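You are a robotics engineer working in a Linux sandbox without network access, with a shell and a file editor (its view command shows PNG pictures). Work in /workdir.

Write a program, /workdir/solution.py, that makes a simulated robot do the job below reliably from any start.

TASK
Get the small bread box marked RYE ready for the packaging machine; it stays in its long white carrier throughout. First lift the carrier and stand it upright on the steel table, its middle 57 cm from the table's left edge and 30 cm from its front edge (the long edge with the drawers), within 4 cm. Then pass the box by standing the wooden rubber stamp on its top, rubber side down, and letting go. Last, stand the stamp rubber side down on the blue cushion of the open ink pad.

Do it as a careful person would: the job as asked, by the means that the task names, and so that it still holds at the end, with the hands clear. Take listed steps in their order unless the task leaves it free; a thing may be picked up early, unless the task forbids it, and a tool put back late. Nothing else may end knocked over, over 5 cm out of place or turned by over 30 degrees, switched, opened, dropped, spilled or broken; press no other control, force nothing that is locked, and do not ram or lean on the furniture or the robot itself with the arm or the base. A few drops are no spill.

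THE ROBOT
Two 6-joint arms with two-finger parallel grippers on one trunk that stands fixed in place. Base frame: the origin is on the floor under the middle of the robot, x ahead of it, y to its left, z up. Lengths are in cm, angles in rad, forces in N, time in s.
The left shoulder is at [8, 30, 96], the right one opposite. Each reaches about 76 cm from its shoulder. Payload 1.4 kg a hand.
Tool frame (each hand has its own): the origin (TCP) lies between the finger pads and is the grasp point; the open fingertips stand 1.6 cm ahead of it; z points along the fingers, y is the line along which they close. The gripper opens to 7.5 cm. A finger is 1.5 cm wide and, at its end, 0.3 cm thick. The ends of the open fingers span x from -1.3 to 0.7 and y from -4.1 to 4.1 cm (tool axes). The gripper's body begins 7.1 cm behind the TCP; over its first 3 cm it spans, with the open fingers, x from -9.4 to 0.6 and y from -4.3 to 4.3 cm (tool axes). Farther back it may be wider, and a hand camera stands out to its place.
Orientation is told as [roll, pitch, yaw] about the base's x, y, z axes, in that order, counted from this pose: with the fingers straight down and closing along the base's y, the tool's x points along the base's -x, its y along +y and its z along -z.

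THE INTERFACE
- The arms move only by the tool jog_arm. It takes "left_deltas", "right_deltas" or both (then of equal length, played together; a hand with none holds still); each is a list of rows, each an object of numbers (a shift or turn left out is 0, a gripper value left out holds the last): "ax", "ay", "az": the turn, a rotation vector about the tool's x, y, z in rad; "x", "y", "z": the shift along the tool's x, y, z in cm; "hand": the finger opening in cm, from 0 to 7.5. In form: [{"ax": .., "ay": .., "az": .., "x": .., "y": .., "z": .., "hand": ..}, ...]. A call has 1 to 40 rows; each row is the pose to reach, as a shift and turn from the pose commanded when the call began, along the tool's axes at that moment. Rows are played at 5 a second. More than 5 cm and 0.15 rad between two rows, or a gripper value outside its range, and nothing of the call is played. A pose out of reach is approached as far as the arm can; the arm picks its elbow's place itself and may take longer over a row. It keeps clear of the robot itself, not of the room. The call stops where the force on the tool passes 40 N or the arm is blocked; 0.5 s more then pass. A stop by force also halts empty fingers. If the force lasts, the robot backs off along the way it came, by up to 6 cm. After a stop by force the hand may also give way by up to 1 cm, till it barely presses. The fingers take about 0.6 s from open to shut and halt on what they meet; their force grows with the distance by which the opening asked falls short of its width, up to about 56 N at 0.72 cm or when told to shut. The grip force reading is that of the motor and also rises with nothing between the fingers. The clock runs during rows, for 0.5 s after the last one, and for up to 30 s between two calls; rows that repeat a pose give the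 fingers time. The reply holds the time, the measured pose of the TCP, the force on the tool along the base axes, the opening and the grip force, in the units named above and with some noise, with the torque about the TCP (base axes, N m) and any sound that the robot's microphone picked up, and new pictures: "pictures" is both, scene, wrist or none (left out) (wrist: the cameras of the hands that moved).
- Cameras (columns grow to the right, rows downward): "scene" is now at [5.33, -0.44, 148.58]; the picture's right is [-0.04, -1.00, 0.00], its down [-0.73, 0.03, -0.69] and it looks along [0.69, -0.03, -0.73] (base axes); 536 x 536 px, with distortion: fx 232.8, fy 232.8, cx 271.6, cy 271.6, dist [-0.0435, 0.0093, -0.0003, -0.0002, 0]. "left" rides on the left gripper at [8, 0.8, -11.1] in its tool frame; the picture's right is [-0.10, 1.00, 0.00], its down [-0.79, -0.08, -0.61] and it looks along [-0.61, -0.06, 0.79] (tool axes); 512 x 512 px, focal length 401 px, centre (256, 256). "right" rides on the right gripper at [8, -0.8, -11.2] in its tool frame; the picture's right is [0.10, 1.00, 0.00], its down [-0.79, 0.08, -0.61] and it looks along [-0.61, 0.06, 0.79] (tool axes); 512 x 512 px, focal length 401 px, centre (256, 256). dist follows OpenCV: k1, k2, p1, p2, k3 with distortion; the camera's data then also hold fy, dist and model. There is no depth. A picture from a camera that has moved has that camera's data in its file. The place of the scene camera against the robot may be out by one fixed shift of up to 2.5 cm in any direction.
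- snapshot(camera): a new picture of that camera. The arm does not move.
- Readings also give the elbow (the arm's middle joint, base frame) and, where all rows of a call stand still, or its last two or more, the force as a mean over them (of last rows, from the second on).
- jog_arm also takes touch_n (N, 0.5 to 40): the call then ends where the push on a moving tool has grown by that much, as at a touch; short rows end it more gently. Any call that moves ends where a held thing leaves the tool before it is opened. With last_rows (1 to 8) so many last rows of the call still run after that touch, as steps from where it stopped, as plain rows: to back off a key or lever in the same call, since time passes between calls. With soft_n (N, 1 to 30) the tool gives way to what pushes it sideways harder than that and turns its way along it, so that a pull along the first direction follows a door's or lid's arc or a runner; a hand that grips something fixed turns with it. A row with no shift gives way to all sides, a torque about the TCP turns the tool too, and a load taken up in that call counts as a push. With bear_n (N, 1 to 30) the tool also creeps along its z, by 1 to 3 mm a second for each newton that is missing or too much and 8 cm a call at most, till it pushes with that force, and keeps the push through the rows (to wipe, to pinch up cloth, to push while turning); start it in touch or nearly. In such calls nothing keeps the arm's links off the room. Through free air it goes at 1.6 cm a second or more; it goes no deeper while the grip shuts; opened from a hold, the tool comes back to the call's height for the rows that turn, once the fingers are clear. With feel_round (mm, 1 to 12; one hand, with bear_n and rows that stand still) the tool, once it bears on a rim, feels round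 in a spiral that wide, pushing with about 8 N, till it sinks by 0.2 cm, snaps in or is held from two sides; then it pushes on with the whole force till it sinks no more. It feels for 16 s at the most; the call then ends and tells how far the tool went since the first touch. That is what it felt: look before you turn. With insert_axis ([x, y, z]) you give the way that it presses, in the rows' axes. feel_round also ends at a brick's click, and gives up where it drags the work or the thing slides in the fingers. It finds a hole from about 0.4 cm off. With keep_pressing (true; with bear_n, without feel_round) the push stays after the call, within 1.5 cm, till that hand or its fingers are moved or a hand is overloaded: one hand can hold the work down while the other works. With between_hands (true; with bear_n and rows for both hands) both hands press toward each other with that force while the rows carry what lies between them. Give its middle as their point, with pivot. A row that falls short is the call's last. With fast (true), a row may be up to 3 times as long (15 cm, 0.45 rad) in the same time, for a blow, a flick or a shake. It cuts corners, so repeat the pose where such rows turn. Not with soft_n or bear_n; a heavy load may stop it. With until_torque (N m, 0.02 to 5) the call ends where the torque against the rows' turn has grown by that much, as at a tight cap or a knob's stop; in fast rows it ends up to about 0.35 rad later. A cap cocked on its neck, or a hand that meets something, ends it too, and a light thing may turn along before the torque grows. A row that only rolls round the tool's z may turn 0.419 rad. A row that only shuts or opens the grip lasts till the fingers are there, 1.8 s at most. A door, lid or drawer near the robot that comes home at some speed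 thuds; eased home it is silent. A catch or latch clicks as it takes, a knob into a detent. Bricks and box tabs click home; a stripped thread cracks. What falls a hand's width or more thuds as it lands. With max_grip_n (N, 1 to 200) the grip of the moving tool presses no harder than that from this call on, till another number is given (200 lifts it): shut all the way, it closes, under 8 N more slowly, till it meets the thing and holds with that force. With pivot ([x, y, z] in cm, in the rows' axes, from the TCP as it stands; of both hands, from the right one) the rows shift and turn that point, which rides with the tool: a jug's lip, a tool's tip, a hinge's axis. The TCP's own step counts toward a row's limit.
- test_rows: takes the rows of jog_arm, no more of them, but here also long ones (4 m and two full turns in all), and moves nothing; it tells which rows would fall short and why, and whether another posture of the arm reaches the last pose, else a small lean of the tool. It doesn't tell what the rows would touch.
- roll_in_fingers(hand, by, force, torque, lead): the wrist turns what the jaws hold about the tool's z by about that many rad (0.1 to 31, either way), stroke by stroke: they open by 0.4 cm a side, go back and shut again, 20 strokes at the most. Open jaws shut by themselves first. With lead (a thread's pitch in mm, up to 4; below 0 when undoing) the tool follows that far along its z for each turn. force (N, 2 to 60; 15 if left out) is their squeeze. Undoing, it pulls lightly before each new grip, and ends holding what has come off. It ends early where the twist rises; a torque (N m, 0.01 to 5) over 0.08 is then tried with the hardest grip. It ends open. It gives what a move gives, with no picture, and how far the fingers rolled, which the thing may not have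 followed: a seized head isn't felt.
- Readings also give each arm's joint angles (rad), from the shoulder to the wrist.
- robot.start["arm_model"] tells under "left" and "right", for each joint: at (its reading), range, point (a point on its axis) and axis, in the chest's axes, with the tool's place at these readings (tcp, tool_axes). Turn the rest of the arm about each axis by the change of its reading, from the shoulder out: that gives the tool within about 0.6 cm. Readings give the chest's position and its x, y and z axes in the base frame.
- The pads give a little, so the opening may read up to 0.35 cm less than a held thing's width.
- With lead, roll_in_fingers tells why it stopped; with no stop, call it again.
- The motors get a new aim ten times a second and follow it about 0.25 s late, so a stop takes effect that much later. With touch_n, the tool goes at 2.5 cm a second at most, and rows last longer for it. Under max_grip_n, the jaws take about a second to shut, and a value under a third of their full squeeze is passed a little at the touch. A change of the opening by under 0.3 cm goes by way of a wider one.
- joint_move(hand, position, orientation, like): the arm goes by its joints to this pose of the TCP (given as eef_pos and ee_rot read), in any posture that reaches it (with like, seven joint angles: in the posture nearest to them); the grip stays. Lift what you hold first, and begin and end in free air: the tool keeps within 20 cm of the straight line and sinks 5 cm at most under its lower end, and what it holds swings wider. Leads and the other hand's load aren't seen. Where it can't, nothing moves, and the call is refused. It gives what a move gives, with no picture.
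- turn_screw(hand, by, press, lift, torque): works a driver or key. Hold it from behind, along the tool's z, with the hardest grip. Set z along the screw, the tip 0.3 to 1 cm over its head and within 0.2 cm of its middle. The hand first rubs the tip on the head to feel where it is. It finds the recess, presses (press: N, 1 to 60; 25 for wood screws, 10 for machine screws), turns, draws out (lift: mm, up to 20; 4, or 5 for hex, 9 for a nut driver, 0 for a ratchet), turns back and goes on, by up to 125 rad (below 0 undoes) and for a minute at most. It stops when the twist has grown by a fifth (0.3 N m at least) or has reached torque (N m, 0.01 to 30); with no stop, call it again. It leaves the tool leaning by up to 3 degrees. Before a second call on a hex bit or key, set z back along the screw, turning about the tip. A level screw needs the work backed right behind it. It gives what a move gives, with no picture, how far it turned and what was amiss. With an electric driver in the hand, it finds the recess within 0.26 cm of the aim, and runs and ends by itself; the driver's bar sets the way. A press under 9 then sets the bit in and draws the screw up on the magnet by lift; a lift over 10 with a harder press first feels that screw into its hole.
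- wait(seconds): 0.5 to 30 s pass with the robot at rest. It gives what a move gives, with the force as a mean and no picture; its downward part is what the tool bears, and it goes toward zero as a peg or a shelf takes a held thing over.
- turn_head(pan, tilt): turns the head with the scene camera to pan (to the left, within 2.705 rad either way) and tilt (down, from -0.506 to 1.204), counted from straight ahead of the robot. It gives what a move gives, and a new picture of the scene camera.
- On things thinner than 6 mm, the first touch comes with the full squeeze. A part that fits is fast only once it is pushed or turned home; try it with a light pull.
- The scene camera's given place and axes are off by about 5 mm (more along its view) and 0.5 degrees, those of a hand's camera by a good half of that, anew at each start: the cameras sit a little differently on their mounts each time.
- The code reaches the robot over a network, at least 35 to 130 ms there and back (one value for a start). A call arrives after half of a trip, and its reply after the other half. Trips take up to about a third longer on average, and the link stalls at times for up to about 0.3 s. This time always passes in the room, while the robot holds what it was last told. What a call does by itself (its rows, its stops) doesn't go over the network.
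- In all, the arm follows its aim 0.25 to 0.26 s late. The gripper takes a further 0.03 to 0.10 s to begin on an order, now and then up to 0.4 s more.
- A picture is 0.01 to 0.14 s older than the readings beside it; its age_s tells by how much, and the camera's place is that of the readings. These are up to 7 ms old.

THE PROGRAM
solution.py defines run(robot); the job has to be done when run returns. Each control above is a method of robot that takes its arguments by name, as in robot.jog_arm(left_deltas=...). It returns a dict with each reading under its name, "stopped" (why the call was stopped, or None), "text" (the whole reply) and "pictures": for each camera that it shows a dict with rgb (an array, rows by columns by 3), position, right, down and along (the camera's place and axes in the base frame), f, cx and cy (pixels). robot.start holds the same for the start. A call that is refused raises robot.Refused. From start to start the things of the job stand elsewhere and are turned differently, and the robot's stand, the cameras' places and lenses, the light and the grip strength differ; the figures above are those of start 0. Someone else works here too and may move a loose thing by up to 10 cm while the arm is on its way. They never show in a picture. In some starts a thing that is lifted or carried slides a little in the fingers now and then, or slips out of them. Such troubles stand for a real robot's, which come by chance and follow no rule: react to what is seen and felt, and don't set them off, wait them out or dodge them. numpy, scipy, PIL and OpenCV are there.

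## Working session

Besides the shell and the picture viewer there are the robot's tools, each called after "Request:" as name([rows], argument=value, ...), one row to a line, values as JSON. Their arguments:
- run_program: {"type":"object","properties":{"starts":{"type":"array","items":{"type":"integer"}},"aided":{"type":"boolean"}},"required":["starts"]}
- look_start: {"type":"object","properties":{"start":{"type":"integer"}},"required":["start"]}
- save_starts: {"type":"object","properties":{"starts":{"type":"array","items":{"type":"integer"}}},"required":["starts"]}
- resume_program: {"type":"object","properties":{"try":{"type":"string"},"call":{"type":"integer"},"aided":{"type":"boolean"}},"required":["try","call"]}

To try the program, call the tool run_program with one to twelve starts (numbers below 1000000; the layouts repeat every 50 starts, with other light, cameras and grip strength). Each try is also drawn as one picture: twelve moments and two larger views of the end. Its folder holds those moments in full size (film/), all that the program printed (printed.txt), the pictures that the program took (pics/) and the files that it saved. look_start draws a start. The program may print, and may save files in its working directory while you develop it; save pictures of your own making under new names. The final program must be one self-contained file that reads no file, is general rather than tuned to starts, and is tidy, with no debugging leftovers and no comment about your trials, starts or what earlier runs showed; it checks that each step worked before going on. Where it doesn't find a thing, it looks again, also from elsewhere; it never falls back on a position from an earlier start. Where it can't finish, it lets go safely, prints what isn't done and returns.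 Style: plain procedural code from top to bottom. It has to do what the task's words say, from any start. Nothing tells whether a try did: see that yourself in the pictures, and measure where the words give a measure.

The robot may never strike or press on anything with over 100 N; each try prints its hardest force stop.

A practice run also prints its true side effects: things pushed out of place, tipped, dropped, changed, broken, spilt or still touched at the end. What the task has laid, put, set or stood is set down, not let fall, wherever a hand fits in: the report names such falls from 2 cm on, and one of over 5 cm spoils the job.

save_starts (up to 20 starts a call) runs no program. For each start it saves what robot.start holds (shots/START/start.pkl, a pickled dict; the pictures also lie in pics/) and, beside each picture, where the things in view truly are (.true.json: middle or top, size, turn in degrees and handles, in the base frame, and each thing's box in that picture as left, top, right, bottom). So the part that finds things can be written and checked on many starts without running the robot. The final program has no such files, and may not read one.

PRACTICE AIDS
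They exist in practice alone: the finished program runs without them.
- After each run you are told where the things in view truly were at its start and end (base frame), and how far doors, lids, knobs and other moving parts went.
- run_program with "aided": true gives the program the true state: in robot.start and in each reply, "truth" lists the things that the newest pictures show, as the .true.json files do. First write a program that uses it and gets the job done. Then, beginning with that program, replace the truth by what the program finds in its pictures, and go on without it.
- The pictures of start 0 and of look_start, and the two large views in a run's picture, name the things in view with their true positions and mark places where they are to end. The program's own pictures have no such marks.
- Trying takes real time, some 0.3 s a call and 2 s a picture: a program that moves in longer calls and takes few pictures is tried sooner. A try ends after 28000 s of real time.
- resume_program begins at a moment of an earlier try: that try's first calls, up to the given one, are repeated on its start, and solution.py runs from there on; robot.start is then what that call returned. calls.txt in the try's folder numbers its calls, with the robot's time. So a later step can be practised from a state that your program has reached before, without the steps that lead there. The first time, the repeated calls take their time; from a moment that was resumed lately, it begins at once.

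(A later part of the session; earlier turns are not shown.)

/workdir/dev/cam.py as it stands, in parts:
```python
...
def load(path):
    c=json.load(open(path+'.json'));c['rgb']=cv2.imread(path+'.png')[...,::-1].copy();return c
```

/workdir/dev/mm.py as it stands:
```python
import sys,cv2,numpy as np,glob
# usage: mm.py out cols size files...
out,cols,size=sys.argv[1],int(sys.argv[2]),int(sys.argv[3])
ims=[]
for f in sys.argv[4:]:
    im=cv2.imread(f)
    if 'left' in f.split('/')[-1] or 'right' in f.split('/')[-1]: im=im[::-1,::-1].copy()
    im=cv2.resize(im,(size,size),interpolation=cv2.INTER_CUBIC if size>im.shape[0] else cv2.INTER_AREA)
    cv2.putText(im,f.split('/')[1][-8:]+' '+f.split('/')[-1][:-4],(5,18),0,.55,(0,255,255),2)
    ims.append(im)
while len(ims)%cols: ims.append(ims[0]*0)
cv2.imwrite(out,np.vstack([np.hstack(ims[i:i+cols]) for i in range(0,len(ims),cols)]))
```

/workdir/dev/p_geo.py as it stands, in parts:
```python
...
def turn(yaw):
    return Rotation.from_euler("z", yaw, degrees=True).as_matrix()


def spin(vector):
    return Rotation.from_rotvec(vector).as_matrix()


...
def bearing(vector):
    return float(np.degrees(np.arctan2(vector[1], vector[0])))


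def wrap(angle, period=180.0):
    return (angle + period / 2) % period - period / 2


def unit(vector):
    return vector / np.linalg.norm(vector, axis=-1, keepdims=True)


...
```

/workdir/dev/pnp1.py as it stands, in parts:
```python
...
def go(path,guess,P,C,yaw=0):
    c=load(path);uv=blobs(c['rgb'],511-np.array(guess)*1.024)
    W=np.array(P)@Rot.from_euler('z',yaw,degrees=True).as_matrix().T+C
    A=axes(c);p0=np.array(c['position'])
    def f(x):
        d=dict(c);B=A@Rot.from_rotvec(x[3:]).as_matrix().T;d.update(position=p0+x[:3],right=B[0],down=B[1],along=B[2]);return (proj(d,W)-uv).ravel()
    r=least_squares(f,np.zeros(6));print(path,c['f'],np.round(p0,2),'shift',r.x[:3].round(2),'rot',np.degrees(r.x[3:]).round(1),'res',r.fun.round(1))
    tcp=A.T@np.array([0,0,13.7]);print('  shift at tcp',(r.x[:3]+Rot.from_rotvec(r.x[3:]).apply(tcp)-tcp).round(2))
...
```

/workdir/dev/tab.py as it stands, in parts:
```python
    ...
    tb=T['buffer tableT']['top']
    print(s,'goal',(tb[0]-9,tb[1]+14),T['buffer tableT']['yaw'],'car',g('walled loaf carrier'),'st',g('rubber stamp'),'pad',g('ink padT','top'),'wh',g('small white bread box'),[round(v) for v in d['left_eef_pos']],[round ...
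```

View /workdir/dev/z.png

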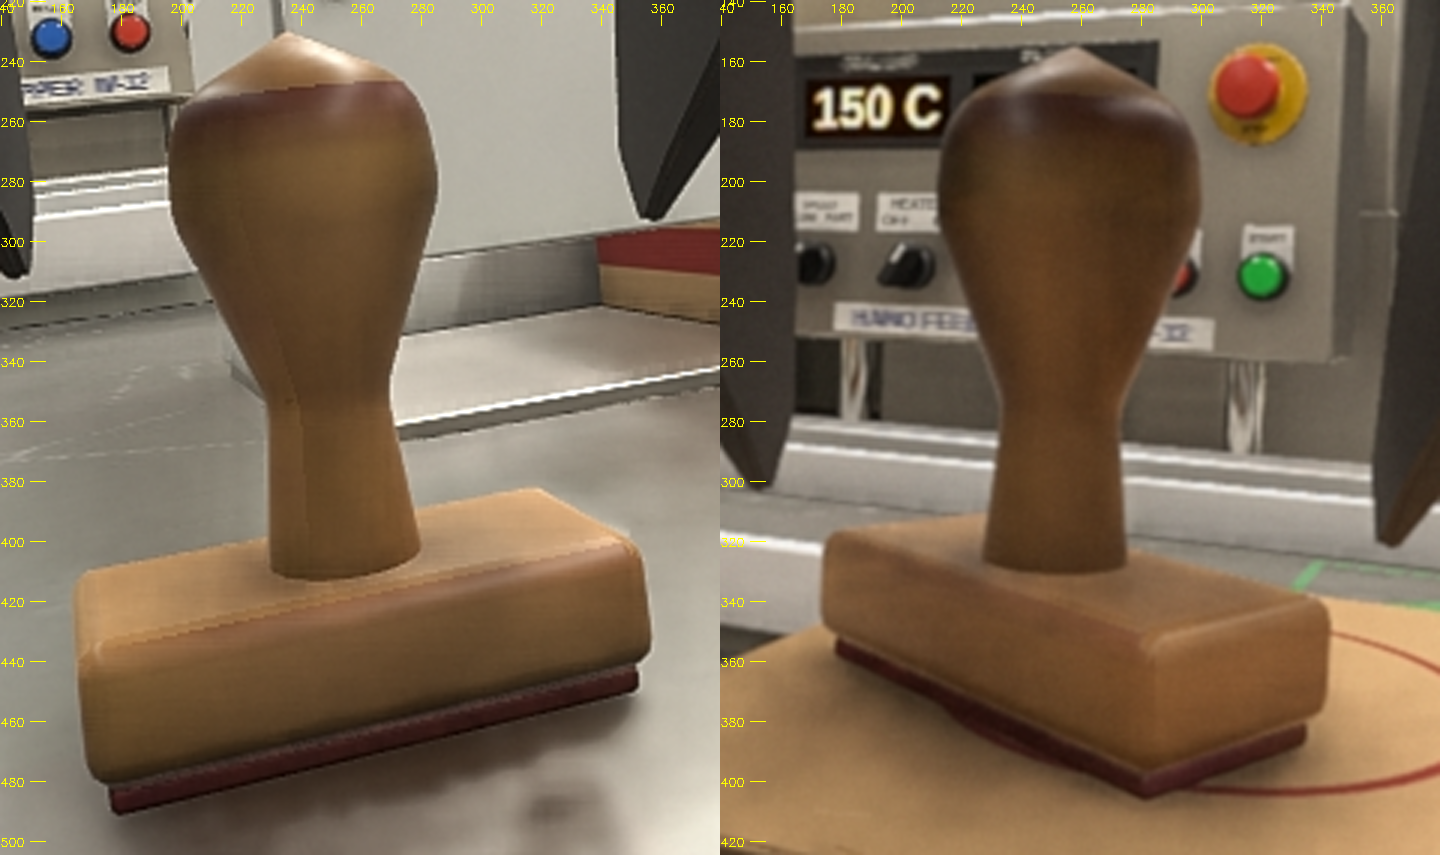

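```bash
cd /workdir/dev; cat > p_head.py <<'E'
"""Move the bread carrier to its place, pass the RYE box with the stamp, put the stamp on the ink pad.

Lengths are in cm. Headings, dips and yaws are in degrees. A pose is a pair (position, rotation matrix).
The head camera finds things roughly; a hand's camera then measures them against that hand.
"""
import itertools

import cv2
import numpy as np
from scipy.optimize import least_squares
from scipy.spatial.transform import Rotation

HANDS = ("left", "right")
UP = np.array([0.0, 0.0, 1.0])

# The workplace
TABLE_Z = 86.0
GOAL_FROM_FRONT, GOAL_FROM_LEFT = 30.0, 57.0
BOX_TOP, BOX_HALF = 11.5, 6.0
CUSHION_TOP, CUSHION_HALF = 1.4, np.array([4.8, 2.9])

# The carrier in its own frame: origin on the table under its middle, x to its back, y to its left
END_WALL_Y = {"left": 19.0, "right": -18.65}
FRONT_WALL_BACK, FRONT_WALL_TOP = -5.9, 11.85
CARRIER_HALF = np.array([7.3, 19.35, 6.9])
BOLTS = np.array([[-6.7, y, z] for y in (18.06, 6.19, -5.93, -17.03) for z in (10.33, 5.46)])
BOLT_RADIUS = 0.4
LOAD_PER_HAND = 5.6

# The stamp in its own frame: origin in the middle of the rubber, x along the block
HANDLE = np.array([[1.8, 0.86], [3.7, 0.71], [5.45, 1.35], [6.1, 1.52], [6.75, 1.46], [7.2, 1.2], [7.8, 0.0]])
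BLOCK_HALF, RUBBER_HALF = np.array([3.1, 1.6]), np.array([2.95, 1.45])
RUBBER_TOP, BLOCK_TOP, KNOB_Z = 0.3, 1.8, 6.2

# The arms
SWIVEL = {"left": np.array([6.0, 30.0, 96.0]), "right": np.array([6.0, -30.0, 96.0])}
UPPER_ARM, FOREARM, WRIST_LINK = 26.4, 25.2, 7.4
WRIST_IN_TOOL = np.array([-4.4, 0.0, -16.6])
STIFFNESS = (1000.0, 8000.0, 8000.0)  # wrist, elbow, shoulder in N cm per rad
OPEN = 7.5

state = {}
E
cat > p_see.py <<'E'


# ---------------------------------------------------------------- pictures

def prepared(shot):
    """A picture with its camera, its colours in a white-balanced log scale, and a map of its edges."""
    colour = np.log(cv2.GaussianBlur(shot["rgb"].astype(np.float32), (0, 0), 0.8) + 12.0)
    lightness = colour.mean(axis=2)
    chroma = colour - lightness[..., None]
    plain = (lightness > np.median(lightness)) & (colour.max(axis=2) < np.log(255.0))
    chroma -= np.median(chroma[plain], axis=0)
    warmth = chroma[..., 0] - chroma[..., 2]
    redness = chroma[..., 0] + chroma[..., 2] - 2 * chroma[..., 1]
    tones = np.dstack([lightness, 1.5 * warmth, redness])
    dx, dy = (cv2.Sobel(tones, cv2.CV_32F, *order, scale=1 / 8) for order in ((1, 0), (0, 1)))
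    energy = (dx ** 2 + dy ** 2).sum(axis=2, keepdims=True)
    edges = np.dstack([(dx ** 2 - dy ** 2).sum(axis=2), 2 * (dx * dy).sum(axis=2)]) / (energy + 0.02 ** 2)
    return {"eye": np.array(shot["position"], float), "axes": np.array([shot["right"], shot["down"], shot["along"]]),
            "focal": np.array([shot["f"], shot.get("fy", shot["f"])]), "centre": np.array([shot["cx"], shot["cy"]]),
            "lens": np.array(shot.get("dist", np.zeros(5)), float), "tones": tones, "edges": edges,
            "lightness": lightness, "warmth": warmth, "redness": redness}


def project(view, points):
    local = (points - view["eye"]) @ view["axes"].T
    x, y = np.moveaxis(local[..., :2] / np.maximum(local[..., 2:], 1.0), -1, 0)
    k1, k2, p1, p2, k3 = view["lens"]
    r2 = np.minimum(x * x + y * y, 4.0)
    gain = 1 + r2 * (k1 + r2 * (k2 + r2 * k3))
    bent = np.stack([x * gain + 2 * p1 * x * y + p2 * (r2 + 2 * x * x),
                     y * gain + 2 * p2 * x * y + p1 * (r2 + 2 * y * y)], axis=-1)
    return bent * view["focal"] + view["centre"]


def sight_lines(view, pixels):
    flat = ((pixels - view["centre"]) / view["focal"]).reshape(-1, 1, 2)
    flat = cv2.undistortPoints(flat, np.eye(3), view["lens"]).reshape(-1, 2)
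    return np.c_[flat, np.ones(len(flat))] @ view["axes"]


def in_picture(view, pixels, border=2):
    return np.all((pixels > border) & (pixels < np.array(view["lightness"].shape[::-1]) - 1 - border), axis=-1)


def sample(image, pixels):
    """The values of an image at these pixels, interpolated."""
    flat = pixels.reshape(-1, 2).astype(np.float32)
    padded = np.resize(flat, (len(flat) // 1024 + 1, 1024, 2))
    values = cv2.remap(image.astype(np.float32), padded, None, cv2.INTER_LINEAR, borderMode=cv2.BORDER_REPLICATE)
    return values.reshape(-1, *image.shape[2:])[:len(flat)].reshape(pixels.shape[:-1] + image.shape[2:])


def ramp(values, low, high):
    return np.clip((values - low) / (high - low), 0.0, 1.0)


def wood_map(view):
    return ramp(view["warmth"], 0.12, 0.4) * ramp(-view["redness"], -0.55, -0.35)


# ---------------------------------------------------------------- fitting models to pictures

def nudged(pose, change):
    return pose[0] + change[:3], spin(change[3:]) @ pose[1]


def settle_pose(pose, misfit, prior, spread):
    """The pose with the least misfit in pixels that strays from the prior by about the given spread."""
    def errors(change):
        trial = nudged(pose, change)
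        strayed = np.r_[trial[0] - prior[0], Rotation.from_matrix(trial[1] @ prior[1].T).as_rotvec(degrees=True)]
        pixels = misfit(trial)
        return np.r_[np.sign(pixels) * np.sqrt(np.log1p(pixels ** 2)), strayed / spread]
    return nudged(pose, least_squares(errors, np.zeros(6), x_scale=[1, 1, 1, 0.1, 0.1, 0.1], max_nfev=12).x)


def edge_points(start, end, inside, eye, spacing=0.3):
    """Points along a straight edge, each with the direction that leads off it, away from the inside."""
    count = max(int(np.linalg.norm(end - start) / spacing), 2)
    points = start + (end - start) * ((np.arange(count) + 0.5) / count)[:, None]
    across = unit(np.cross(end - start, points - eye))
    return np.hstack([points, across * np.sign(across[0] @ (start - inside))])


def outline_pixels(view, pose, outline):
    """Where the points of an outline lie in the picture, and their outward directions there."""
    points = pose[0][..., None, :] + outline[:, :3] @ pose[1].T
    pixels = project(view, points)
    return pixels, unit(project(view, points + 0.01 * outline[:, 3:] @ pose[1].T) - pixels + 1e-9)


def edge_support(edges, pixels, normals):
    """From -1 to 1: how well the picture's edges at these pixels lie across the normals."""
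    along = sample(edges, pixels)
    return along[..., 0] * (normals[..., 0] ** 2 - normals[..., 1] ** 2) + 2 * along[..., 1] * normals.prod(axis=-1)


def fit_outline(view, outline_of, colour, pose, spread, ranges=(12, 8, 5, 3, 2)):
    """Pull a model's outline onto the picture's edges. Gives the pose and the share of it that is seen."""
    prior = pose
    for search in ranges:
        outline = outline_of(pose[1].T @ (view["eye"] - pose[0]))
        pixels, normals = outline_pixels(view, pose, outline)
        shown = in_picture(view, pixels)
        if shown.sum() < 0.4 * len(outline):
            return pose, 0.0
        outline, pixels, normals = outline[shown], pixels[shown], normals[shown]
        steps = np.arange(-search, search + 0.1, 0.5)
        across = pixels[:, None] + steps[:, None] * normals[:, None]
        inner, outer = across - normals[:, None], across + normals[:, None]
        contrast = np.linalg.norm(sample(view["tones"], inner) - sample(view["tones"], outer), axis=-1)
        leaving = sample(colour, inner - normals[:, None]) - sample(colour, outer + normals[:, None])
        support = edge_support(view["edges"], across, normals[:, None])
        merit = np.sqrt(contrast) * np.maximum(support, 0) * (1.5 + leaving) * np.exp(-0.5 * (steps / search) ** 2)
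        best = np.arange(len(across)), merit.argmax(axis=1)
        found = support[best] > 0.3
        targets = across[best]

        def misfit(trial):
            return ((project(view, trial[0] + outline[:, :3] @ trial[1].T) - targets) * normals).sum(axis=1)[found]

        pose = settle_pose(pose, lambda trial: misfit(trial) / max(search / 4, 1.0), prior, spread)
    return pose, float((np.exp(-0.5 * (misfit(pose) / 1.2) ** 2) * support[best][found]).sum() / len(outline))


# ---------------------------------------------------------------- the stamp

def handle_outline(eye):
    heights = np.r_[np.arange(1.95, 7.1, 0.25), np.arange(7.15, 7.75, 0.07)]
    radii = np.interp(heights, *HANDLE.T)
    slopes = (np.interp(heights + 0.08, *HANDLE.T) - np.interp(heights - 0.08, *HANDLE.T)) / 0.16
    cosines = (radii + slopes * (eye[2] - heights)) / np.hypot(*eye[:2])
    parts = []
    for side in (-1, 1):
        angles = np.arctan2(eye[1], eye[0]) + side * np.arccos(np.clip(cosines, -1, 1))
        outward = np.c_[np.cos(angles), np.sin(angles)]
        parts.append(np.c_[outward * radii[:, None], heights, unit(np.c_[outward, -slopes])][np.abs(cosines) < 1])
    return np.vstack(parts)


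def block_outline(eye):
    """The silhouette of the wooden block with its rounded edges, and the rim of the rubber under it."""
    rounding, parts = 0.18, []
    middle = np.array([0.0, 0.0, (RUBBER_TOP + BLOCK_TOP) / 2])
    half = np.r_[BLOCK_HALF, (BLOCK_TOP - RUBBER_TOP) / 2] - rounding
    for axis, signs in itertools.product(range(3), itertools.product((-1, 1), repeat=2)):
        corner = np.insert(signs, axis, 0) * half
        facing = np.delete((eye - middle - corner) * corner, axis) > 0
        if facing[0] != facing[1]:
            along = np.eye(3)[axis] * half
            edge = edge_points(middle + corner - along, middle + corner + along, middle, eye)
            edge[:, :3] += rounding * edge[:, 3:]
            if not (axis < 2 and corner[2] < 0 and eye[2] > 0):
                parts.append(edge)
    for axis, sign in itertools.product(range(2), (-1, 1)):
        corner, along = np.eye(3)[axis] * sign * RUBBER_HALF[axis], np.eye(3)[1 - axis] * RUBBER_HALF[1 - axis]
        if (eye - corner) @ corner > 0 and eye[2] > 0:
            parts.append(edge_points(corner - along, corner + along, corner + UP, eye))
    return np.vstack(parts)


def stamp_outline(eye):
    """The stamp's outline from this eye point, without the part of the block that the handle hides."""
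    block = block_outline(eye)
    sight = block[:, None, :3] + unit(eye - block[:, :3])[:, None] * np.arange(0.2, 8.0, 0.2)[:, None]
    radii = np.interp(sight[..., 2], *HANDLE.T, left=-1.0, right=-1.0)
    hidden = (np.hypot(sight[..., 0], sight[..., 1]) < radii + 0.05).any(axis=1)
    return np.vstack([handle_outline(eye), block[~hidden]])


def outline_scores(view, colour, outline, positions, axes, margin):
    """How well an outline suits the picture at each of these positions, by its edges and its colour."""
    pixels, normals = outline_pixels(view, (positions, axes), outline)
    edges = cv2.GaussianBlur(view["edges"], (0, 0), margin / 2)
    inside, outside = sample(colour, pixels - margin * normals), sample(colour, pixels + margin * normals)
    merit = edge_support(edges, pixels, normals) + 0.6 * inside - 0.3 * outside
    return (merit * in_picture(view, pixels)).mean(axis=-1)


def best_apart(positions, scores, count, distance):
    """Indices of the best scores, no two of them at nearby positions."""
    scores, chosen = scores.copy(), []
    while len(chosen) < count and np.isfinite(scores.max()):
        chosen.append(int(scores.argmax()))
        scores[np.linalg.norm(positions - positions[chosen[-1]], axis=-1) < distance] = -np.inf
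    return chosen


def grid(centre, heading, *spans):
    """Points round a centre, ahead, sideways and up; each span is a half width and a step."""
    offsets = np.stack(np.meshgrid(*(np.arange(-half, half + 1e-6, step) for half, step in spans)), axis=-1)
    return centre + offsets.reshape(-1, 3) @ turn(heading).T


def standing_stamp_close(view, guess, reach):
    """The pose of the upright stamp in a hand's picture, within reach of the guess, and the quality of the fit."""
    wood, heading = wood_map(view), bearing(guess - view["eye"])
    places = grid(guess, heading, (reach, 1.0), (reach, 0.2), (3.0, 0.25))
    places = places[(places - view["eye"]) @ view["axes"][2] > 9]
    scores = outline_scores(view, wood, handle_outline(view["eye"] - guess), places, np.eye(3), 3.5)
    fits = []
    for index in best_apart(places, scores, 3, 2.2):
        pose = fit_outline(view, handle_outline, wood, (places[index], np.eye(3)), [2, 2, 2, 2, 2, 1], (8, 4))[0]
        nearby = grid(pose[0], heading, (0.6, 0.6), (0.1, 0.1), (0.3, 0.15))
        turns = [pose[1] @ turn(yaw) for yaw in range(0, 180, 6)]
        merits = [outline_scores(view, wood, block_outline(axes.T @ (view["eye"] - pose[0])), nearby, axes, 4).max()
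                  for axes in turns]
        for choice in best_apart(np.array(turns)[:, :, 0], np.array(merits), 2, 0.3):
            fits.append(fit_outline(view, stamp_outline, wood, (pose[0], turns[choice]), [2, 2, 2, 2, 2, 20]))
    return max(fits, key=lambda fit: fit[1])
E
cat > lib.py <<'E'
import os,glob,json,pickle,time,sys
D=os.path.dirname(os.path.abspath(__file__))
for _f in ('p_head','p_geo','p_see','p_find','p_move','p_plan'):
    if os.path.exists(D+'/'+_f+'.py'): exec(compile(open(D+'/'+_f+'.py').read(),_f+'.py','exec'))
def shot(path):
    c=json.load(open(path+'.json'));c['rgb']=cv2.imread(path+'.png')[...,::-1].copy();return c
def frames(run):
    """(index, camera, path, reading, truth dict so far)"""
    L=pickle.load(open(run+'/log.pkl','rb'));files=sorted(glob.glob(run+'/pics/*.png'))
    groups={}
    for f in files: groups.setdefault(os.path.basename(f)[:3],[]).append(f[:-4])
    keys=sorted(groups);k=0;T={};last=None;out=[]
    for i,(name,r,pics,aim) in enumerate(L):
        if 'left_eef_pos' in r: last=r
        now={t['name']+('T' if 'top' in t else ''):t for t in r.get('truth',[])}
        T=dict(T,**now)
        if pics:
            g=groups[keys[k]];k+=1
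            for cam in pics:
                p=[f for f in g if f.endswith(cam)]
                if p: out.append((i,cam,p[0],last,T,now))
    return out
def draw(im,px,col=(0,255,0),z=1):
    for u,v in px.reshape(-1,2): cv2.circle(im,(int((u+.5)*z*16-8),int((v+.5)*z*16-8)),16,col,-1,cv2.LINE_AA,4)
def sheet(ims,cols,out=D+'/m.png'):
    ims=list(ims)
    while len(ims)%cols: ims.append(ims[0]*0)
    cv2.imwrite(out,np.vstack([np.hstack(ims[i:i+cols]) for i in range(0,len(ims),cols)]))
def crop(s,px,size=300,label='',flip=True,pad=1.25,more=()):
    c=(px.max(0)+px.min(0))/2;h=max((px.max(0)-px.min(0)).max()*pad/2,12);z=size/(2*h);sg=-1 if flip else 1
    M=np.array([[sg*z,0,size/2-sg*z*c[0]],[0,sg*z,size/2-sg*z*c[1]]])
    im=cv2.warpAffine(s['rgb'][...,::-1].copy(),M,(size,size),flags=cv2.INTER_CUBIC)
    draw(im,px@M[:,:2].T+M[:,2])
    for m in more: draw(im,m@M[:,:2].T+M[:,2],(255,0,255))
    for i,l in enumerate(label.split('\n')): cv2.putText(im,l,(3,13+14*i),0,.42,(0,0,0),3); cv2.putText(im,l,(3,13+14*i),0,.42,(0,255,255),1)
    return im
def yaw_of(R): return bearing(R[:,0])
def tilt_of(R): return np.degrees(np.arccos(np.clip(R[2,2],-1,1)))
E
cat > t_stamp.py <<'E'
from lib import *
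ims=[]
for run in sys.argv[1:]:
    for i,cam,p,r,T,now in frames(run):
        if cam=='scene' or 'rubber stamp' not in now: continue
        t=now['rubber stamp'];foot=np.r_[t['centre'][:2],t['foot_top_z'][0]]
        s=shot(p);v=prepared(s)
        if np.linalg.norm(foot-v['eye'])>28 or not in_picture(v,project(v,foot+UP*4),60): continue
        t0=time.time();pose,q=standing_stamp_close(v,foot,4)
        print(p[-25:],'w%.1f'%r[cam+'_gripper_width'],(pose[0]-foot).round(2),'yaw %.0f tilt %.1f q %.2f t %.1f'%(wrap(yaw_of(pose[1])-t['yaw']),tilt_of(pose[1]),q,time.time()-t0))
        ims.append(crop(s,outline_pixels(v,pose,stamp_outline(pose[1].T@(v['eye']-pose[0])))[0],260,p[-12:]+' %.2f'%q))
sheet(ims[:36],6)
E
python3 t_stamp.py ../runs/008_start3
```

```text
/008_start3/pics/000_left w7.5 [ 0.72  0.04 -0.71] yaw 5 tilt 2.5 q 0.65 t 0.8
008_start3/pics/030_right w7.5 [0.1  2.37 2.36] yaw -3 tilt 1.1 q 0.78 t 0.7
008_start3/pics/035_right w7.5 [-0.18  2.19  1.98] yaw -2 tilt 4.6 q 0.73 t 0.8
008_start3/pics/036_right w2.9 [-0.26  2.02  2.09] yaw -4 tilt 0.5 q 0.72 t 0.8
008_start3/pics/037_right w2.9 [-0.33  1.89  2.33] yaw -4 tilt 2.4 q 0.73 t 0.7
008_start3/pics/038_right w2.9 [0.1  2.61 1.89] yaw -2 tilt 1.0 q 0.77 t 0.8
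008_start3/pics/039_right w2.9 [0.91 0.9  1.37] yaw -2 tilt 1.1 q 0.76 t 0.8
008_start3/pics/040_right w2.9 [0.86 0.88 1.36] yaw -2 tilt 1.6 q 0.71 t 0.7
008_start3/pics/041_right w2.9 [1.29 0.67 2.06] yaw -2 tilt 0.5 q 0.76 t 0.8
008_start3/pics/044_right w2.9 [1.07 0.5  1.36] yaw -1 tilt 3.9 q 0.76 t 0.8
008_start3/pics/047_right w7.5 [1.04 0.49 1.32] yaw -2 tilt 3.5 q 0.75 t 0.8
008_start3/pics/048_right w7.5 [0.5  0.72 1.98] yaw -6 tilt 1.1 q 0.78 t 0.8
008_start3/pics/049_right w7.5 [0.87 0.48 1.88] yaw -4 tilt 2.2 q 0.80 t 0.7
008_start3/pics/051_right w7.5 [1.36 0.63 1.92] yaw -1 tilt 5.3 q 0.75 t 0.8
008_start3/pics/052_right w2.9 [0.85 0.44 1.43] yaw -4 tilt 2.4 q 0.71 t 0.8
008_start3/pics/053_right w2.9 [2.96 1.38 3.66] yaw 3 tilt 5.1 q 0.73 t 0.9
008_start3/pics/054_right w2.9 [-0.74  0.14 -2.73] yaw -2 tilt 2.0 q 0.74 t 0.8
008_start3/pics/055_right w2.9 [0.72 0.85 1.31] yaw -3 tilt 1.0 q 0.76 t 0.8
008_start3/pics/056_right w2.9 [0.38 1.99 1.46] yaw -1 tilt 0.8 q 0.77 t 0.7
008_start3/pics/061_right w2.9 [0.43 2.11 1.5 ] yaw -2 tilt 0.6 q 0.76 t 0.8
008_start3/pics/064_right w7.5 [0.56 2.13 1.47] yaw -1 tilt 1.5 q 0.76 t 0.8
008_start3/pics/065_right w7.5 [0.23 1.68 2.2 ] yaw -5 tilt 1.2 q 0.78 t 0.8
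/008_start3/pics/071_left w7.5 [ 0.11 -0.09 -0.63] yaw 0 tilt 6.1 q 0.82 t 0.8
/008_start3/pics/074_left w7.5 [ 0.49  0.15 -0.43] yaw 2 tilt 5.8 q 0.69 t 0.8
/008_start3/pics/075_left w3.0 [ 0.26  0.15 -0.35] yaw 0 tilt 6.8 q 0.71 t 0.8
/008_start3/pics/076_left w3.0 [ 0.23 -0.06 -0.3 ] yaw -0 tilt 8.0 q 0.71 t 0.8
/008_start3/pics/077_left w3.0 [-0.08  0.13 -0.05] yaw -0 tilt 1.8 q 0.68 t 0.8
/008_start3/pics/078_left w3.0 [ 0.41 -0.01 -0.16] yaw 1 tilt 5.7 q 0.65 t 0.8
/008_start3/pics/081_left w3.0 [ 0.39  0.14 -0.19] yaw 2 tilt 5.7 q 0.68 t 0.8
/008_start3/pics/084_left w7.5 [ 0.46 -0.01 -0.16] yaw 1 tilt 5.1 q 0.71 t 0.8
/008_start3/pics/085_left w7.5 [ 0.18 -0.17 -0.22] yaw 0 tilt 5.5 q 0.77 t 0.8
```

View /workdir/dev/m.png

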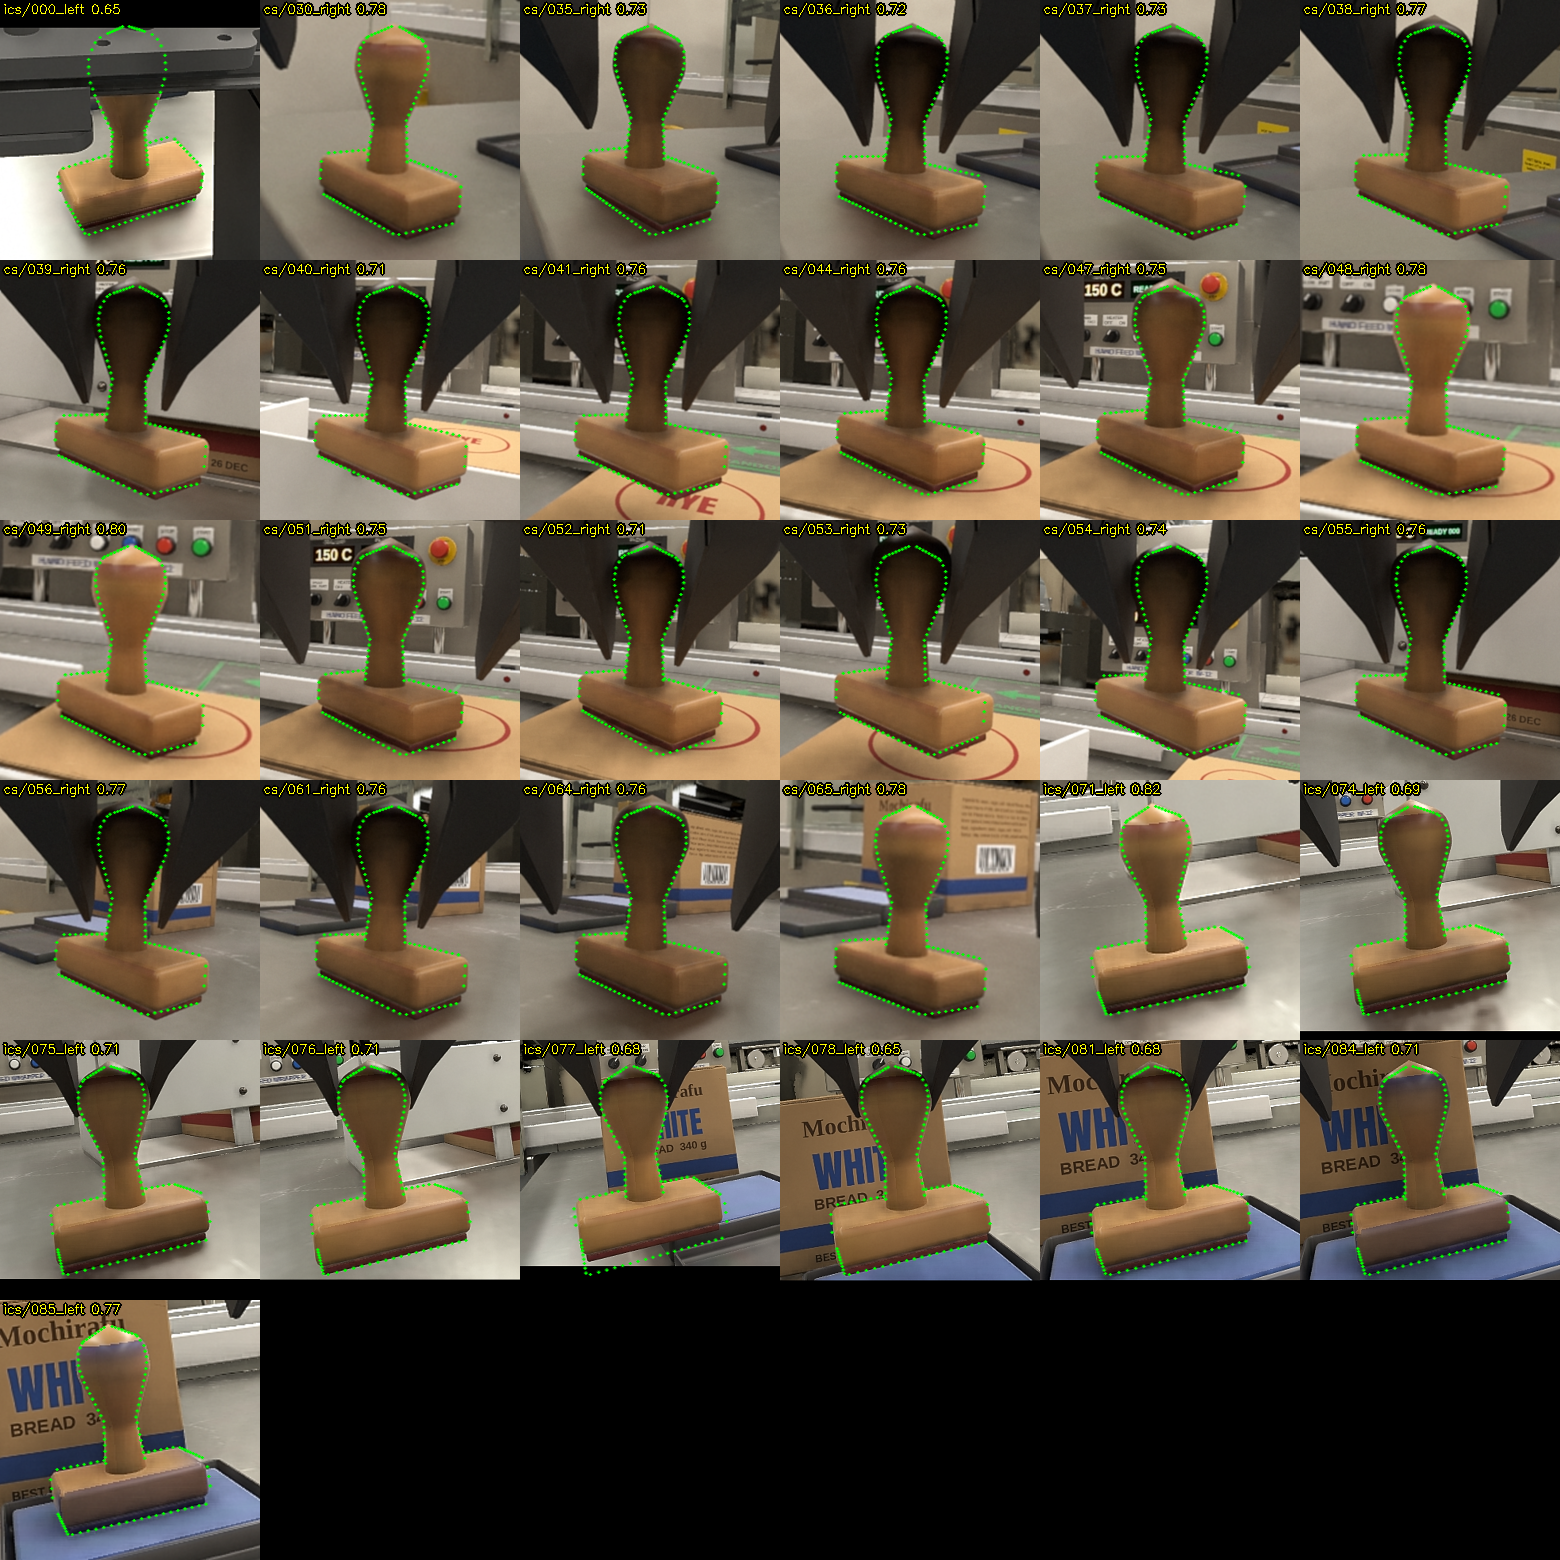

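```bash
cd /workdir/dev; grep -n -A1 "^  #\(49\|50\|51\|52\|53\) " ../runs/008_start3/printed.txt | cut -c1-150; cat > cal_stamp.py <<'E'
from lib import *
import lib
data=[]
for run in sys.argv[1:]:
    for i,cam,p,r,T,now in frames(run):
        if cam=='scene' or 'rubber stamp' not in now or r[cam+'_gripper_width']<7: continue
        t=now['rubber stamp'];foot=np.r_[t['centre'][:2],t['foot_top_z'][0]]
        s=shot(p);v=prepared(s)
        if np.linalg.norm(foot-v['eye'])>28 or not in_picture(v,project(v,foot+UP*4),60) or i==0: continue
        pose,q=standing_stamp_close(v,foot,4)
        if q>.68: data.append([v,wood_map(v),pose])
print(len(data))
def setp(x):
    lib.HANDLE[:-1]=x[:12].reshape(6,2); lib.HANDLE[0,0]=lib.BLOCK_TOP=x[0]; lib.RUBBER_TOP=x[12]; lib.RUBBER_HALF[:]=BLOCK_HALF-x[13]
def score(x,upd=False):
    setp(x);qs=[]
    for d in data:
        pose,q=fit_outline(d[0],stamp_outline,d[1],d[2],[2,2,2,5,5,20],(4,2) if upd else (2,));qs.append(q)
        if upd:d[2]=pose
    return np.mean(qs)
x=np.r_[HANDLE[:-1].ravel(),RUBBER_TOP,.15]
for rnd,st in enumerate((.08,.06,.04,.03,.02)):
    score(x,True);b=score(x)
    for k in range(len(x)):
        for sg in (1,-1):
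            y=x.copy();y[k]+=sg*st*(.5 if k<12 and k%2 else 1);s=score(y)
            if s>b: x,b=y,s;break
    print(round(b,3),x.round(2).tolist())
E
python3 cal_stamp.py ../runs/008_start3 ../runs/008_start4
```

```text
112:  #49 right [65.47, -8.5, 103.11] dip 36 hd 20 F [-2.3, -0.6, -1.1] w 2.86/29 t 77
113-      rubber stamp [65.4, -8.9, 101.4] 64.0 0 [97.5, 105.3]
114:  #50 right [64.37, -8.81, 107.28] dip 34 hd 20 F [-8.5, -3.2, -4.3] w 2.86/29 t 78
115-      rubber stamp [63.7, -9.5, 103.2] 64.0 2 [99.2, 107.2]
116:  #51 right [49.9, -8.8, 106.41] dip 37 hd 20 F [5.7, 2.3, 2.5] w 2.86/29 t 80
117-      rubber stamp [51.5, -8.9, 109.1] 64.0 5 [105.0, 113.3]
118:  #52 right [49.95, -8.55, 94.63] dip 35 hd 20 F [-0.8, -0.2, 2.2] w 2.86/29 t 82
119-      rubber stamp [50.2, -9.3, 93.2] 64.0 1 [89.2, 97.1]
120:  #53 right [46.24, 11.28, 94.44] dip 36 hd 45 F [-7.1, -8.8, -2.0] w 2.86/29 t 85
121-      rubber stamp [46.8, 10.0, 92.7] 89.0 1 [88.8, 96.7]
23
0.787 [1.72, 0.9, 3.62, 0.71, 5.37, 1.39, 6.02, 1.56, 6.83, 1.5, 7.28, 1.16, 0.38, 0.23]
0.808 [1.66, 0.87, 3.68, 0.71, 5.43, 1.39, 5.96, 1.59, 6.83, 1.5, 7.34, 1.16, 0.38, 0.17]
0.815 [1.62, 0.89, 3.64, 0.69, 5.39, 1.39, 5.96, 1.59, 6.87, 1.5, 7.34, 1.14, 0.34, 0.21]
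0.818 [1.59, 0.89, 3.64, 0.69, 5.39, 1.38, 5.96, 1.59, 6.9, 1.5, 7.34, 1.14, 0.34, 0.21]
0.82 [1.59, 0.89, 3.64, 0.69, 5.37, 1.39, 5.98, 1.59, 6.9, 1.5, 7.34, 1.14, 0.34, 0.21]
```

```bash
cd /workdir/dev; python3 - <<'E'
from lib import *
for run in ('../runs/008_start3','../runs/008_start4'):
    for i,cam,p,r,T,now in frames(run):
        if cam=='scene' or 'rubber stamp' not in now or r[cam+'_gripper_width']>4 or r[cam+'_gripper_width']<1: continue
        t=now['rubber stamp'];s=json.load(open(p+'.json'))
        print(i,cam,(np.array(t['centre'])-r[cam+'_eef_pos']).round(1),t['tilt'],s.get('age_s'),r['clock'],r[cam+'_joint angles'],r[cam+'_force'])
E
python3 mm.py m.png 3 500 ../runs/008_start3/pics/05[234]_right.png ../runs/008_start3/pics/05[234]_scene.png; sed -n 50,54p ../runs/008_start3/calls.txt | cut -c1-300
```

```text
12 right [ -9.8  57.3 -10.1] 0 0.017 20.4 [0.002, -0.035, 0.0, 2.121, -0.005, 1.532, -0.033] [-5.5, -2.1, -6.2]
13 right [-17.1  57.7 -10.4] 0 0.03 22.1 [-0.014, 0.229, 0.0, 1.822, 0.021, 1.501, -0.052] [-9.7, -1.9, -7.9]
14 right [-24.3  58.1 -10.8] 0 0.02 23.8 [-0.024, 0.501, 0.0, 1.438, 0.127, 1.482, -0.065] [-13.6, -2.5, -9.5]
15 right [-24.5  58.2  -9.5] 0 0.024 24.8 [-0.026, 0.515, 0.0, 1.466, 0.087, 1.48, -0.068] [-2.4, -1.4, -3.1]
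16 right [-24.5  58.2  -7.3] 0 0.019 25.8 [-0.026, 0.536, 0.0, 1.524, 0.009, 1.478, -0.07] [1.6, -2.5, -1.4]
33 right [ 1.1 -0.9 -2.2] 0 0.025 52.8 [1.038, 1.054, 0.0, 0.737, 0.389, 1.574, 0.005] [3.0, 4.2, 1.0]
34 right [ 1.2 -0.8 -2.4] 2 0.043 53.9 [1.038, 1.019, 0.0, 0.714, 0.485, 1.574, 0.003] [6.6, 10.2, -0.1]
35 right [ 1.1 -0.8 -2.2] 1 0.014 54.7 [1.037, 1.08, 0.0, 0.522, 0.565, 1.574, 0.003] [-6.2, -12.1, -3.0]
36 right [ 0.9 -0.4 -1.6] 1 0.044 59.1 [0.489, 0.251, 0.0, 1.913, 0.049, 1.702, 0.087] [0.7, 2.3, -1.0]
37 right [ 0.9 -0.4 -1.6] 1 0.037 61.0 [0.487, 0.199, 0.0, 1.55, 0.468, 1.702, 0.093] [-2.6, -1.9, -3.8]
38 right [ 0.7 -0.1 -2.4] 1 0.029 63.0 [0.361, 0.757, 0.0, 0.709, 0.723, 1.602, 0.026] [-12.8, -4.2, -8.6]
41 right [ 0.8 -0.  -1.7] 1 0.039 66.0 [0.356, 0.768, 0.0, 0.834, 0.565, 1.599, 0.024] [7.7, 3.1, 5.0]
49 right [-0.1 -0.4 -1.7] 0 0.021 77.1 [0.347, 0.881, 0.0, 0.611, 0.703, 1.574, 0.005] [-2.3, -0.6, -1.1]
50 right [-0.7 -0.7 -4.1] 2 0.015 78.1 [0.349, 0.897, 0.0, 0.417, 0.86, 1.574, 0.005] [-8.5, -3.2, -4.3]
51 right [ 1.6 -0.1  2.7] 5 0.013 80.4 [0.48, 0.194, 0.0, 1.522, 0.499, 1.679, 0.077] [5.7, 2.3, 2.5]
52 right [ 0.2 -0.8 -1.4] 1 0.046 82.5 [0.485, 0.251, 0.0, 1.941, 0.002, 1.686, 0.08] [-0.8, -0.2, 2.2]
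53 right [ 0.6 -1.3 -1.7] 1 0.036 85.3 [0.799, 0.569, 0.0, 1.491, 0.133, 1.58, 0.014] [-7.1, -8.8, -2.0]
58 right [ 0.6 -1.3 -1.8] 1 0.032 90.0 [0.806, 0.654, 0.0, 1.484, 0.031, 1.581, 0.014] [-0.3, -1.0, 3.7]
71 left [-0.2 -0.3 -2.5] 0 0.028 111.2 [0.485, 0.19, 0.0, 2.122, -0.117, 1.785, 0.147] [-3.2, 1.0, 0.6]
72 left [-0.2  0.  -2.6] 1 0.046 112.2 [0.492, 0.112, 0.0, 2.096, 0.016, 1.791, 0.148] [0.1, 1.1, -4.6]
73 left [-0.3 -0.1 -2.7] 1 0.035 115.4 [-0.178, 0.241, 0.0, 1.913, 0.052, 1.349, -0.169] [-6.4, -1.4, -1.8]
74 left [-0.3 -0.  -2.7] 1 0.029 116.8 [-0.014, 0.358, 0.0, 1.712, 0.117, 1.477, -0.079] [-9.0, -0.2, -2.4]
77 left [-0.2 -0.2 -2.6] 1 0.042 120.0 [-0.012, 0.468, 0.0, 1.679, 0.031, 1.478, -0.075] [-1.7, 0.3, 2.0]
57 right [-0.6  0.4 -2.2] 12 0.032 93.3 [1.037, 1.051, 0.0, 0.747, 0.368, 1.571, -0.005] [2.4, 4.2, 2.0]
58 right [-0.4  0.2 -2.3] 12 0.034 94.5 [1.038, 1.0, 0.0, 0.754, 0.459, 1.571, -0.007] [3.3, 4.1, -2.6]
59 right [-0.4  0.4 -2.2] 12 0.037 95.3 [1.038, 1.061, 0.0, 0.56, 0.546, 1.571, -0.007] [-3.6, -6.7, -0.2]
60 right [-0.5 -0.2 -1.5] 11 0.03 100.9 [0.279, -0.26, 0.0, 2.417, 0.03, 1.648, 0.051] [3.0, 1.0, 0.4]
61 right [-0.5 -0.1 -1.4] 11 0.041 102.7 [0.276, -0.323, 0.0, 2.016, 0.501, 1.644, 0.047] [-2.7, -0.6, -4.4]
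62 right [-0.5  0.  -1.4] 11 0.032 104.8 [0.175, 0.251, 0.0, 1.456, 0.48, 1.56, -0.01] [-7.0, -0.6, -4.7]
67 right [-0.5 -0.1 -1.5] 11 0.023 109.3 [0.162, 0.304, 0.0, 1.515, 0.374, 1.553, -0.016] [1.4, 0.0, 1.9]
76 right [-0.2  0.4 -2.5] 0 0.03 119.8 [0.155, 0.274, 0.0, 1.545, 0.361, 1.564, -0.007] [-3.5, -0.1, -0.6]
77 right [-0.3  0.3 -2.6] 2 0.033 120.8 [0.157, 0.25, 0.0, 1.47, 0.485, 1.564, -0.007] [-0.2, -0.3, -3.9]
78 right [-0.2  0.2 -2.5] 0 0.033 122.9 [0.25, -0.316, 0.0, 1.986, 0.51, 1.639, 0.045] [2.5, -0.9, 1.6]
79 right [-0.2  0.1 -2.5] 0 0.045 124.7 [0.255, -0.279, 0.0, 2.428, 0.04, 1.644, 0.049] [-0.1, 0.8, 2.7]
80 right [-0.4  0.5 -2.9] 1 0.053 128.7 [0.787, 0.55, 0.0, 1.487, 0.145, 1.576, -0.005] [-7.0, -6.4, -2.1]
85 right [-0.3  0.5 -2.8] 2 0.048 133.1 [0.794, 0.635, 0.0, 1.478, 0.038, 1.574, -0.003] [-1.6, -2.0, 3.6]
98 left [-0.1  0.3 -2.3] 1 0.031 153.1 [0.592, 0.286, 0.0, 1.948, 0.19, 2.278, 0.641] [-1.9, 0.1, 1.5]
99 left [-0.1  0.5 -2.3] 1 0.044 154.1 [0.613, 0.232, 0.0, 1.897, 0.332, 2.279, 0.658] [-0.2, 1.1, -2.8]
100 left [-0.4 -0.  -2.4] 7 0.053 157.7 [-0.108, 0.857, 0.0, 0.935, 0.482, 1.091, -0.37] [-15.1, -2.2, -3.4]
101 left [-0.5  0.2 -2.6] 6 0.021 159.0 [0.03, 0.932, 0.0, 0.764, 0.532, 1.187, -0.283] [-4.3, 0.3, -0.6]
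104 left [-0.4  0.3 -2.7] 5 0.051 161.9 [0.04, 1.011, 0.0, 0.761, 0.419, 1.194, -0.278] [12.9, -0.2, 3.8]
50 78.1 s jog_arm
51 80.4 s jog_arm
52 82.5 s jog_arm
53 85.3 s jog_arm
54 86.3 s jog_arm
```

View /workdir/dev/m.png

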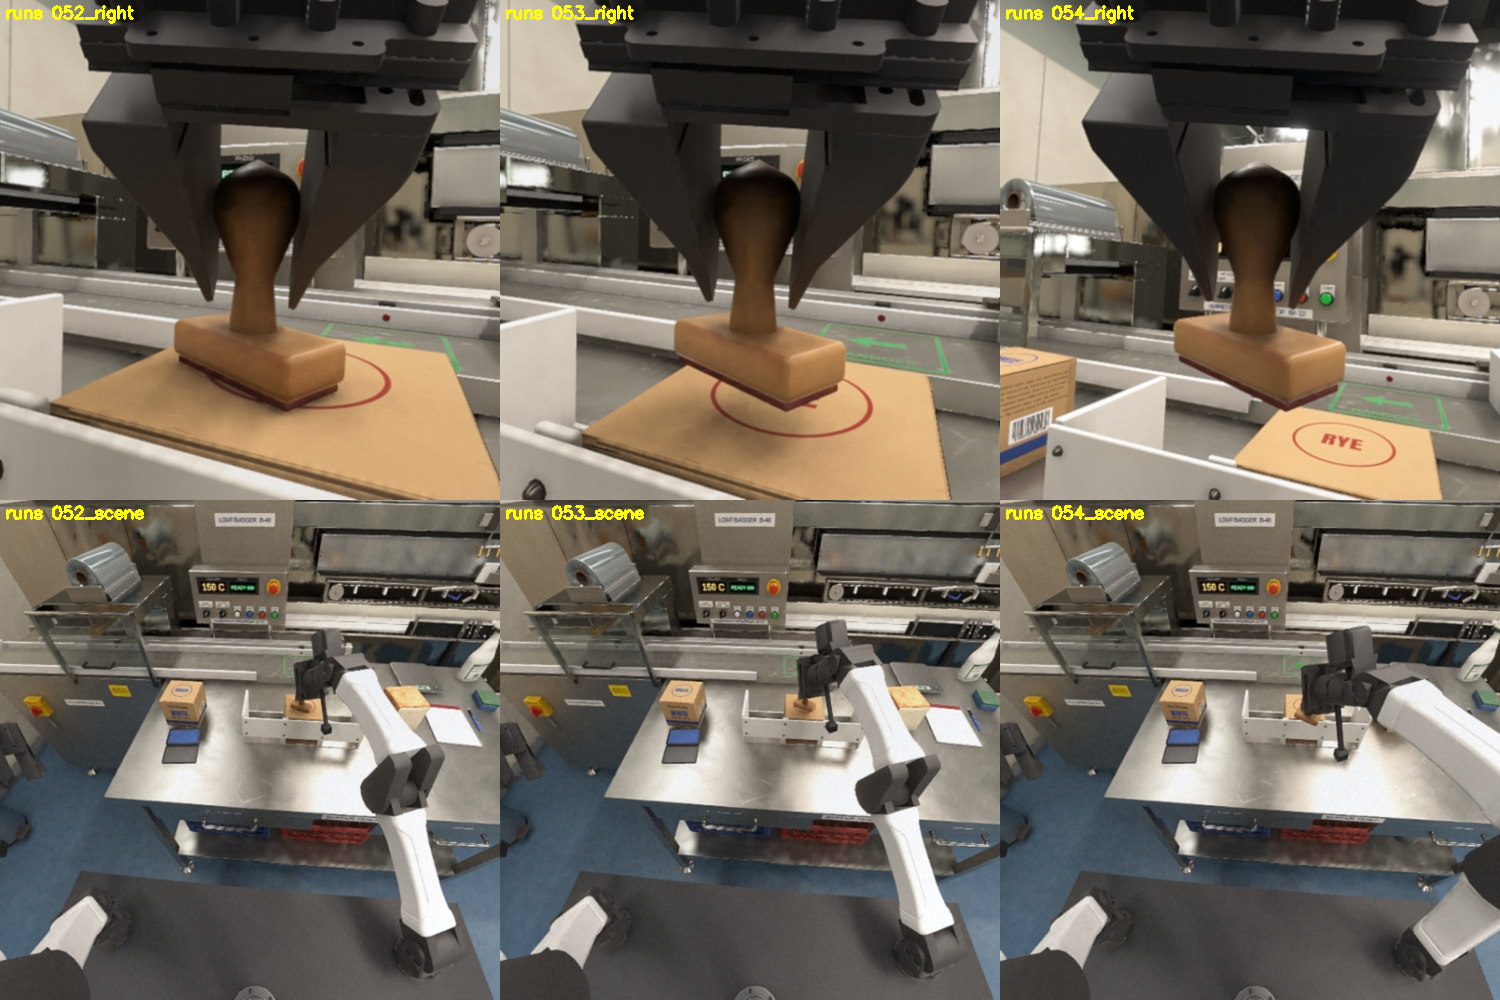

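```bash
cd /workdir/dev; python3 - <<'E'
s=open('p_head.py').read()
s=s.replace("HANDLE = np.array([[1.8, 0.86], [3.7, 0.71], [5.45, 1.35], [6.1, 1.52], [6.75, 1.46], [7.2, 1.2], [7.8, 0.0]])","HANDLE = np.array([[1.6, 0.89], [3.64, 0.69], [5.37, 1.39], [5.98, 1.59], [6.9, 1.5], [7.34, 1.14], [7.8, 0.0]])")
s=s.replace("np.array([2.95, 1.45])","np.array([2.9, 1.4])").replace("= 0.3, 1.8, 6.2","= 0.34, 1.6, 6.3")
open('p_head.py','w').write(s)
E
cat > t_rect.py <<'E'
from lib import *
ims=[]
for p in ['../runs/008_start3/pics/005_scene','../runs/008_start4/pics/005_scene','../runs/007_start2/pics/005_scene']+['../shots/%d/pics/000_scene'%k for k in (1,7,11,16,22,27)]:
    s=shot(p);v=prepared(s)
    X,Y=np.meshgrid(np.arange(100,15,-.25),np.arange(70,-50,-.25),indexing='ij')
    px=project(v,np.dstack([X,Y,X*0+86]))
    ims.append(sample(s['rgb'][...,::-1],px).astype(np.uint8))
sheet(ims,3)
E
python3 t_rect.py
```

```text
(no output)
```

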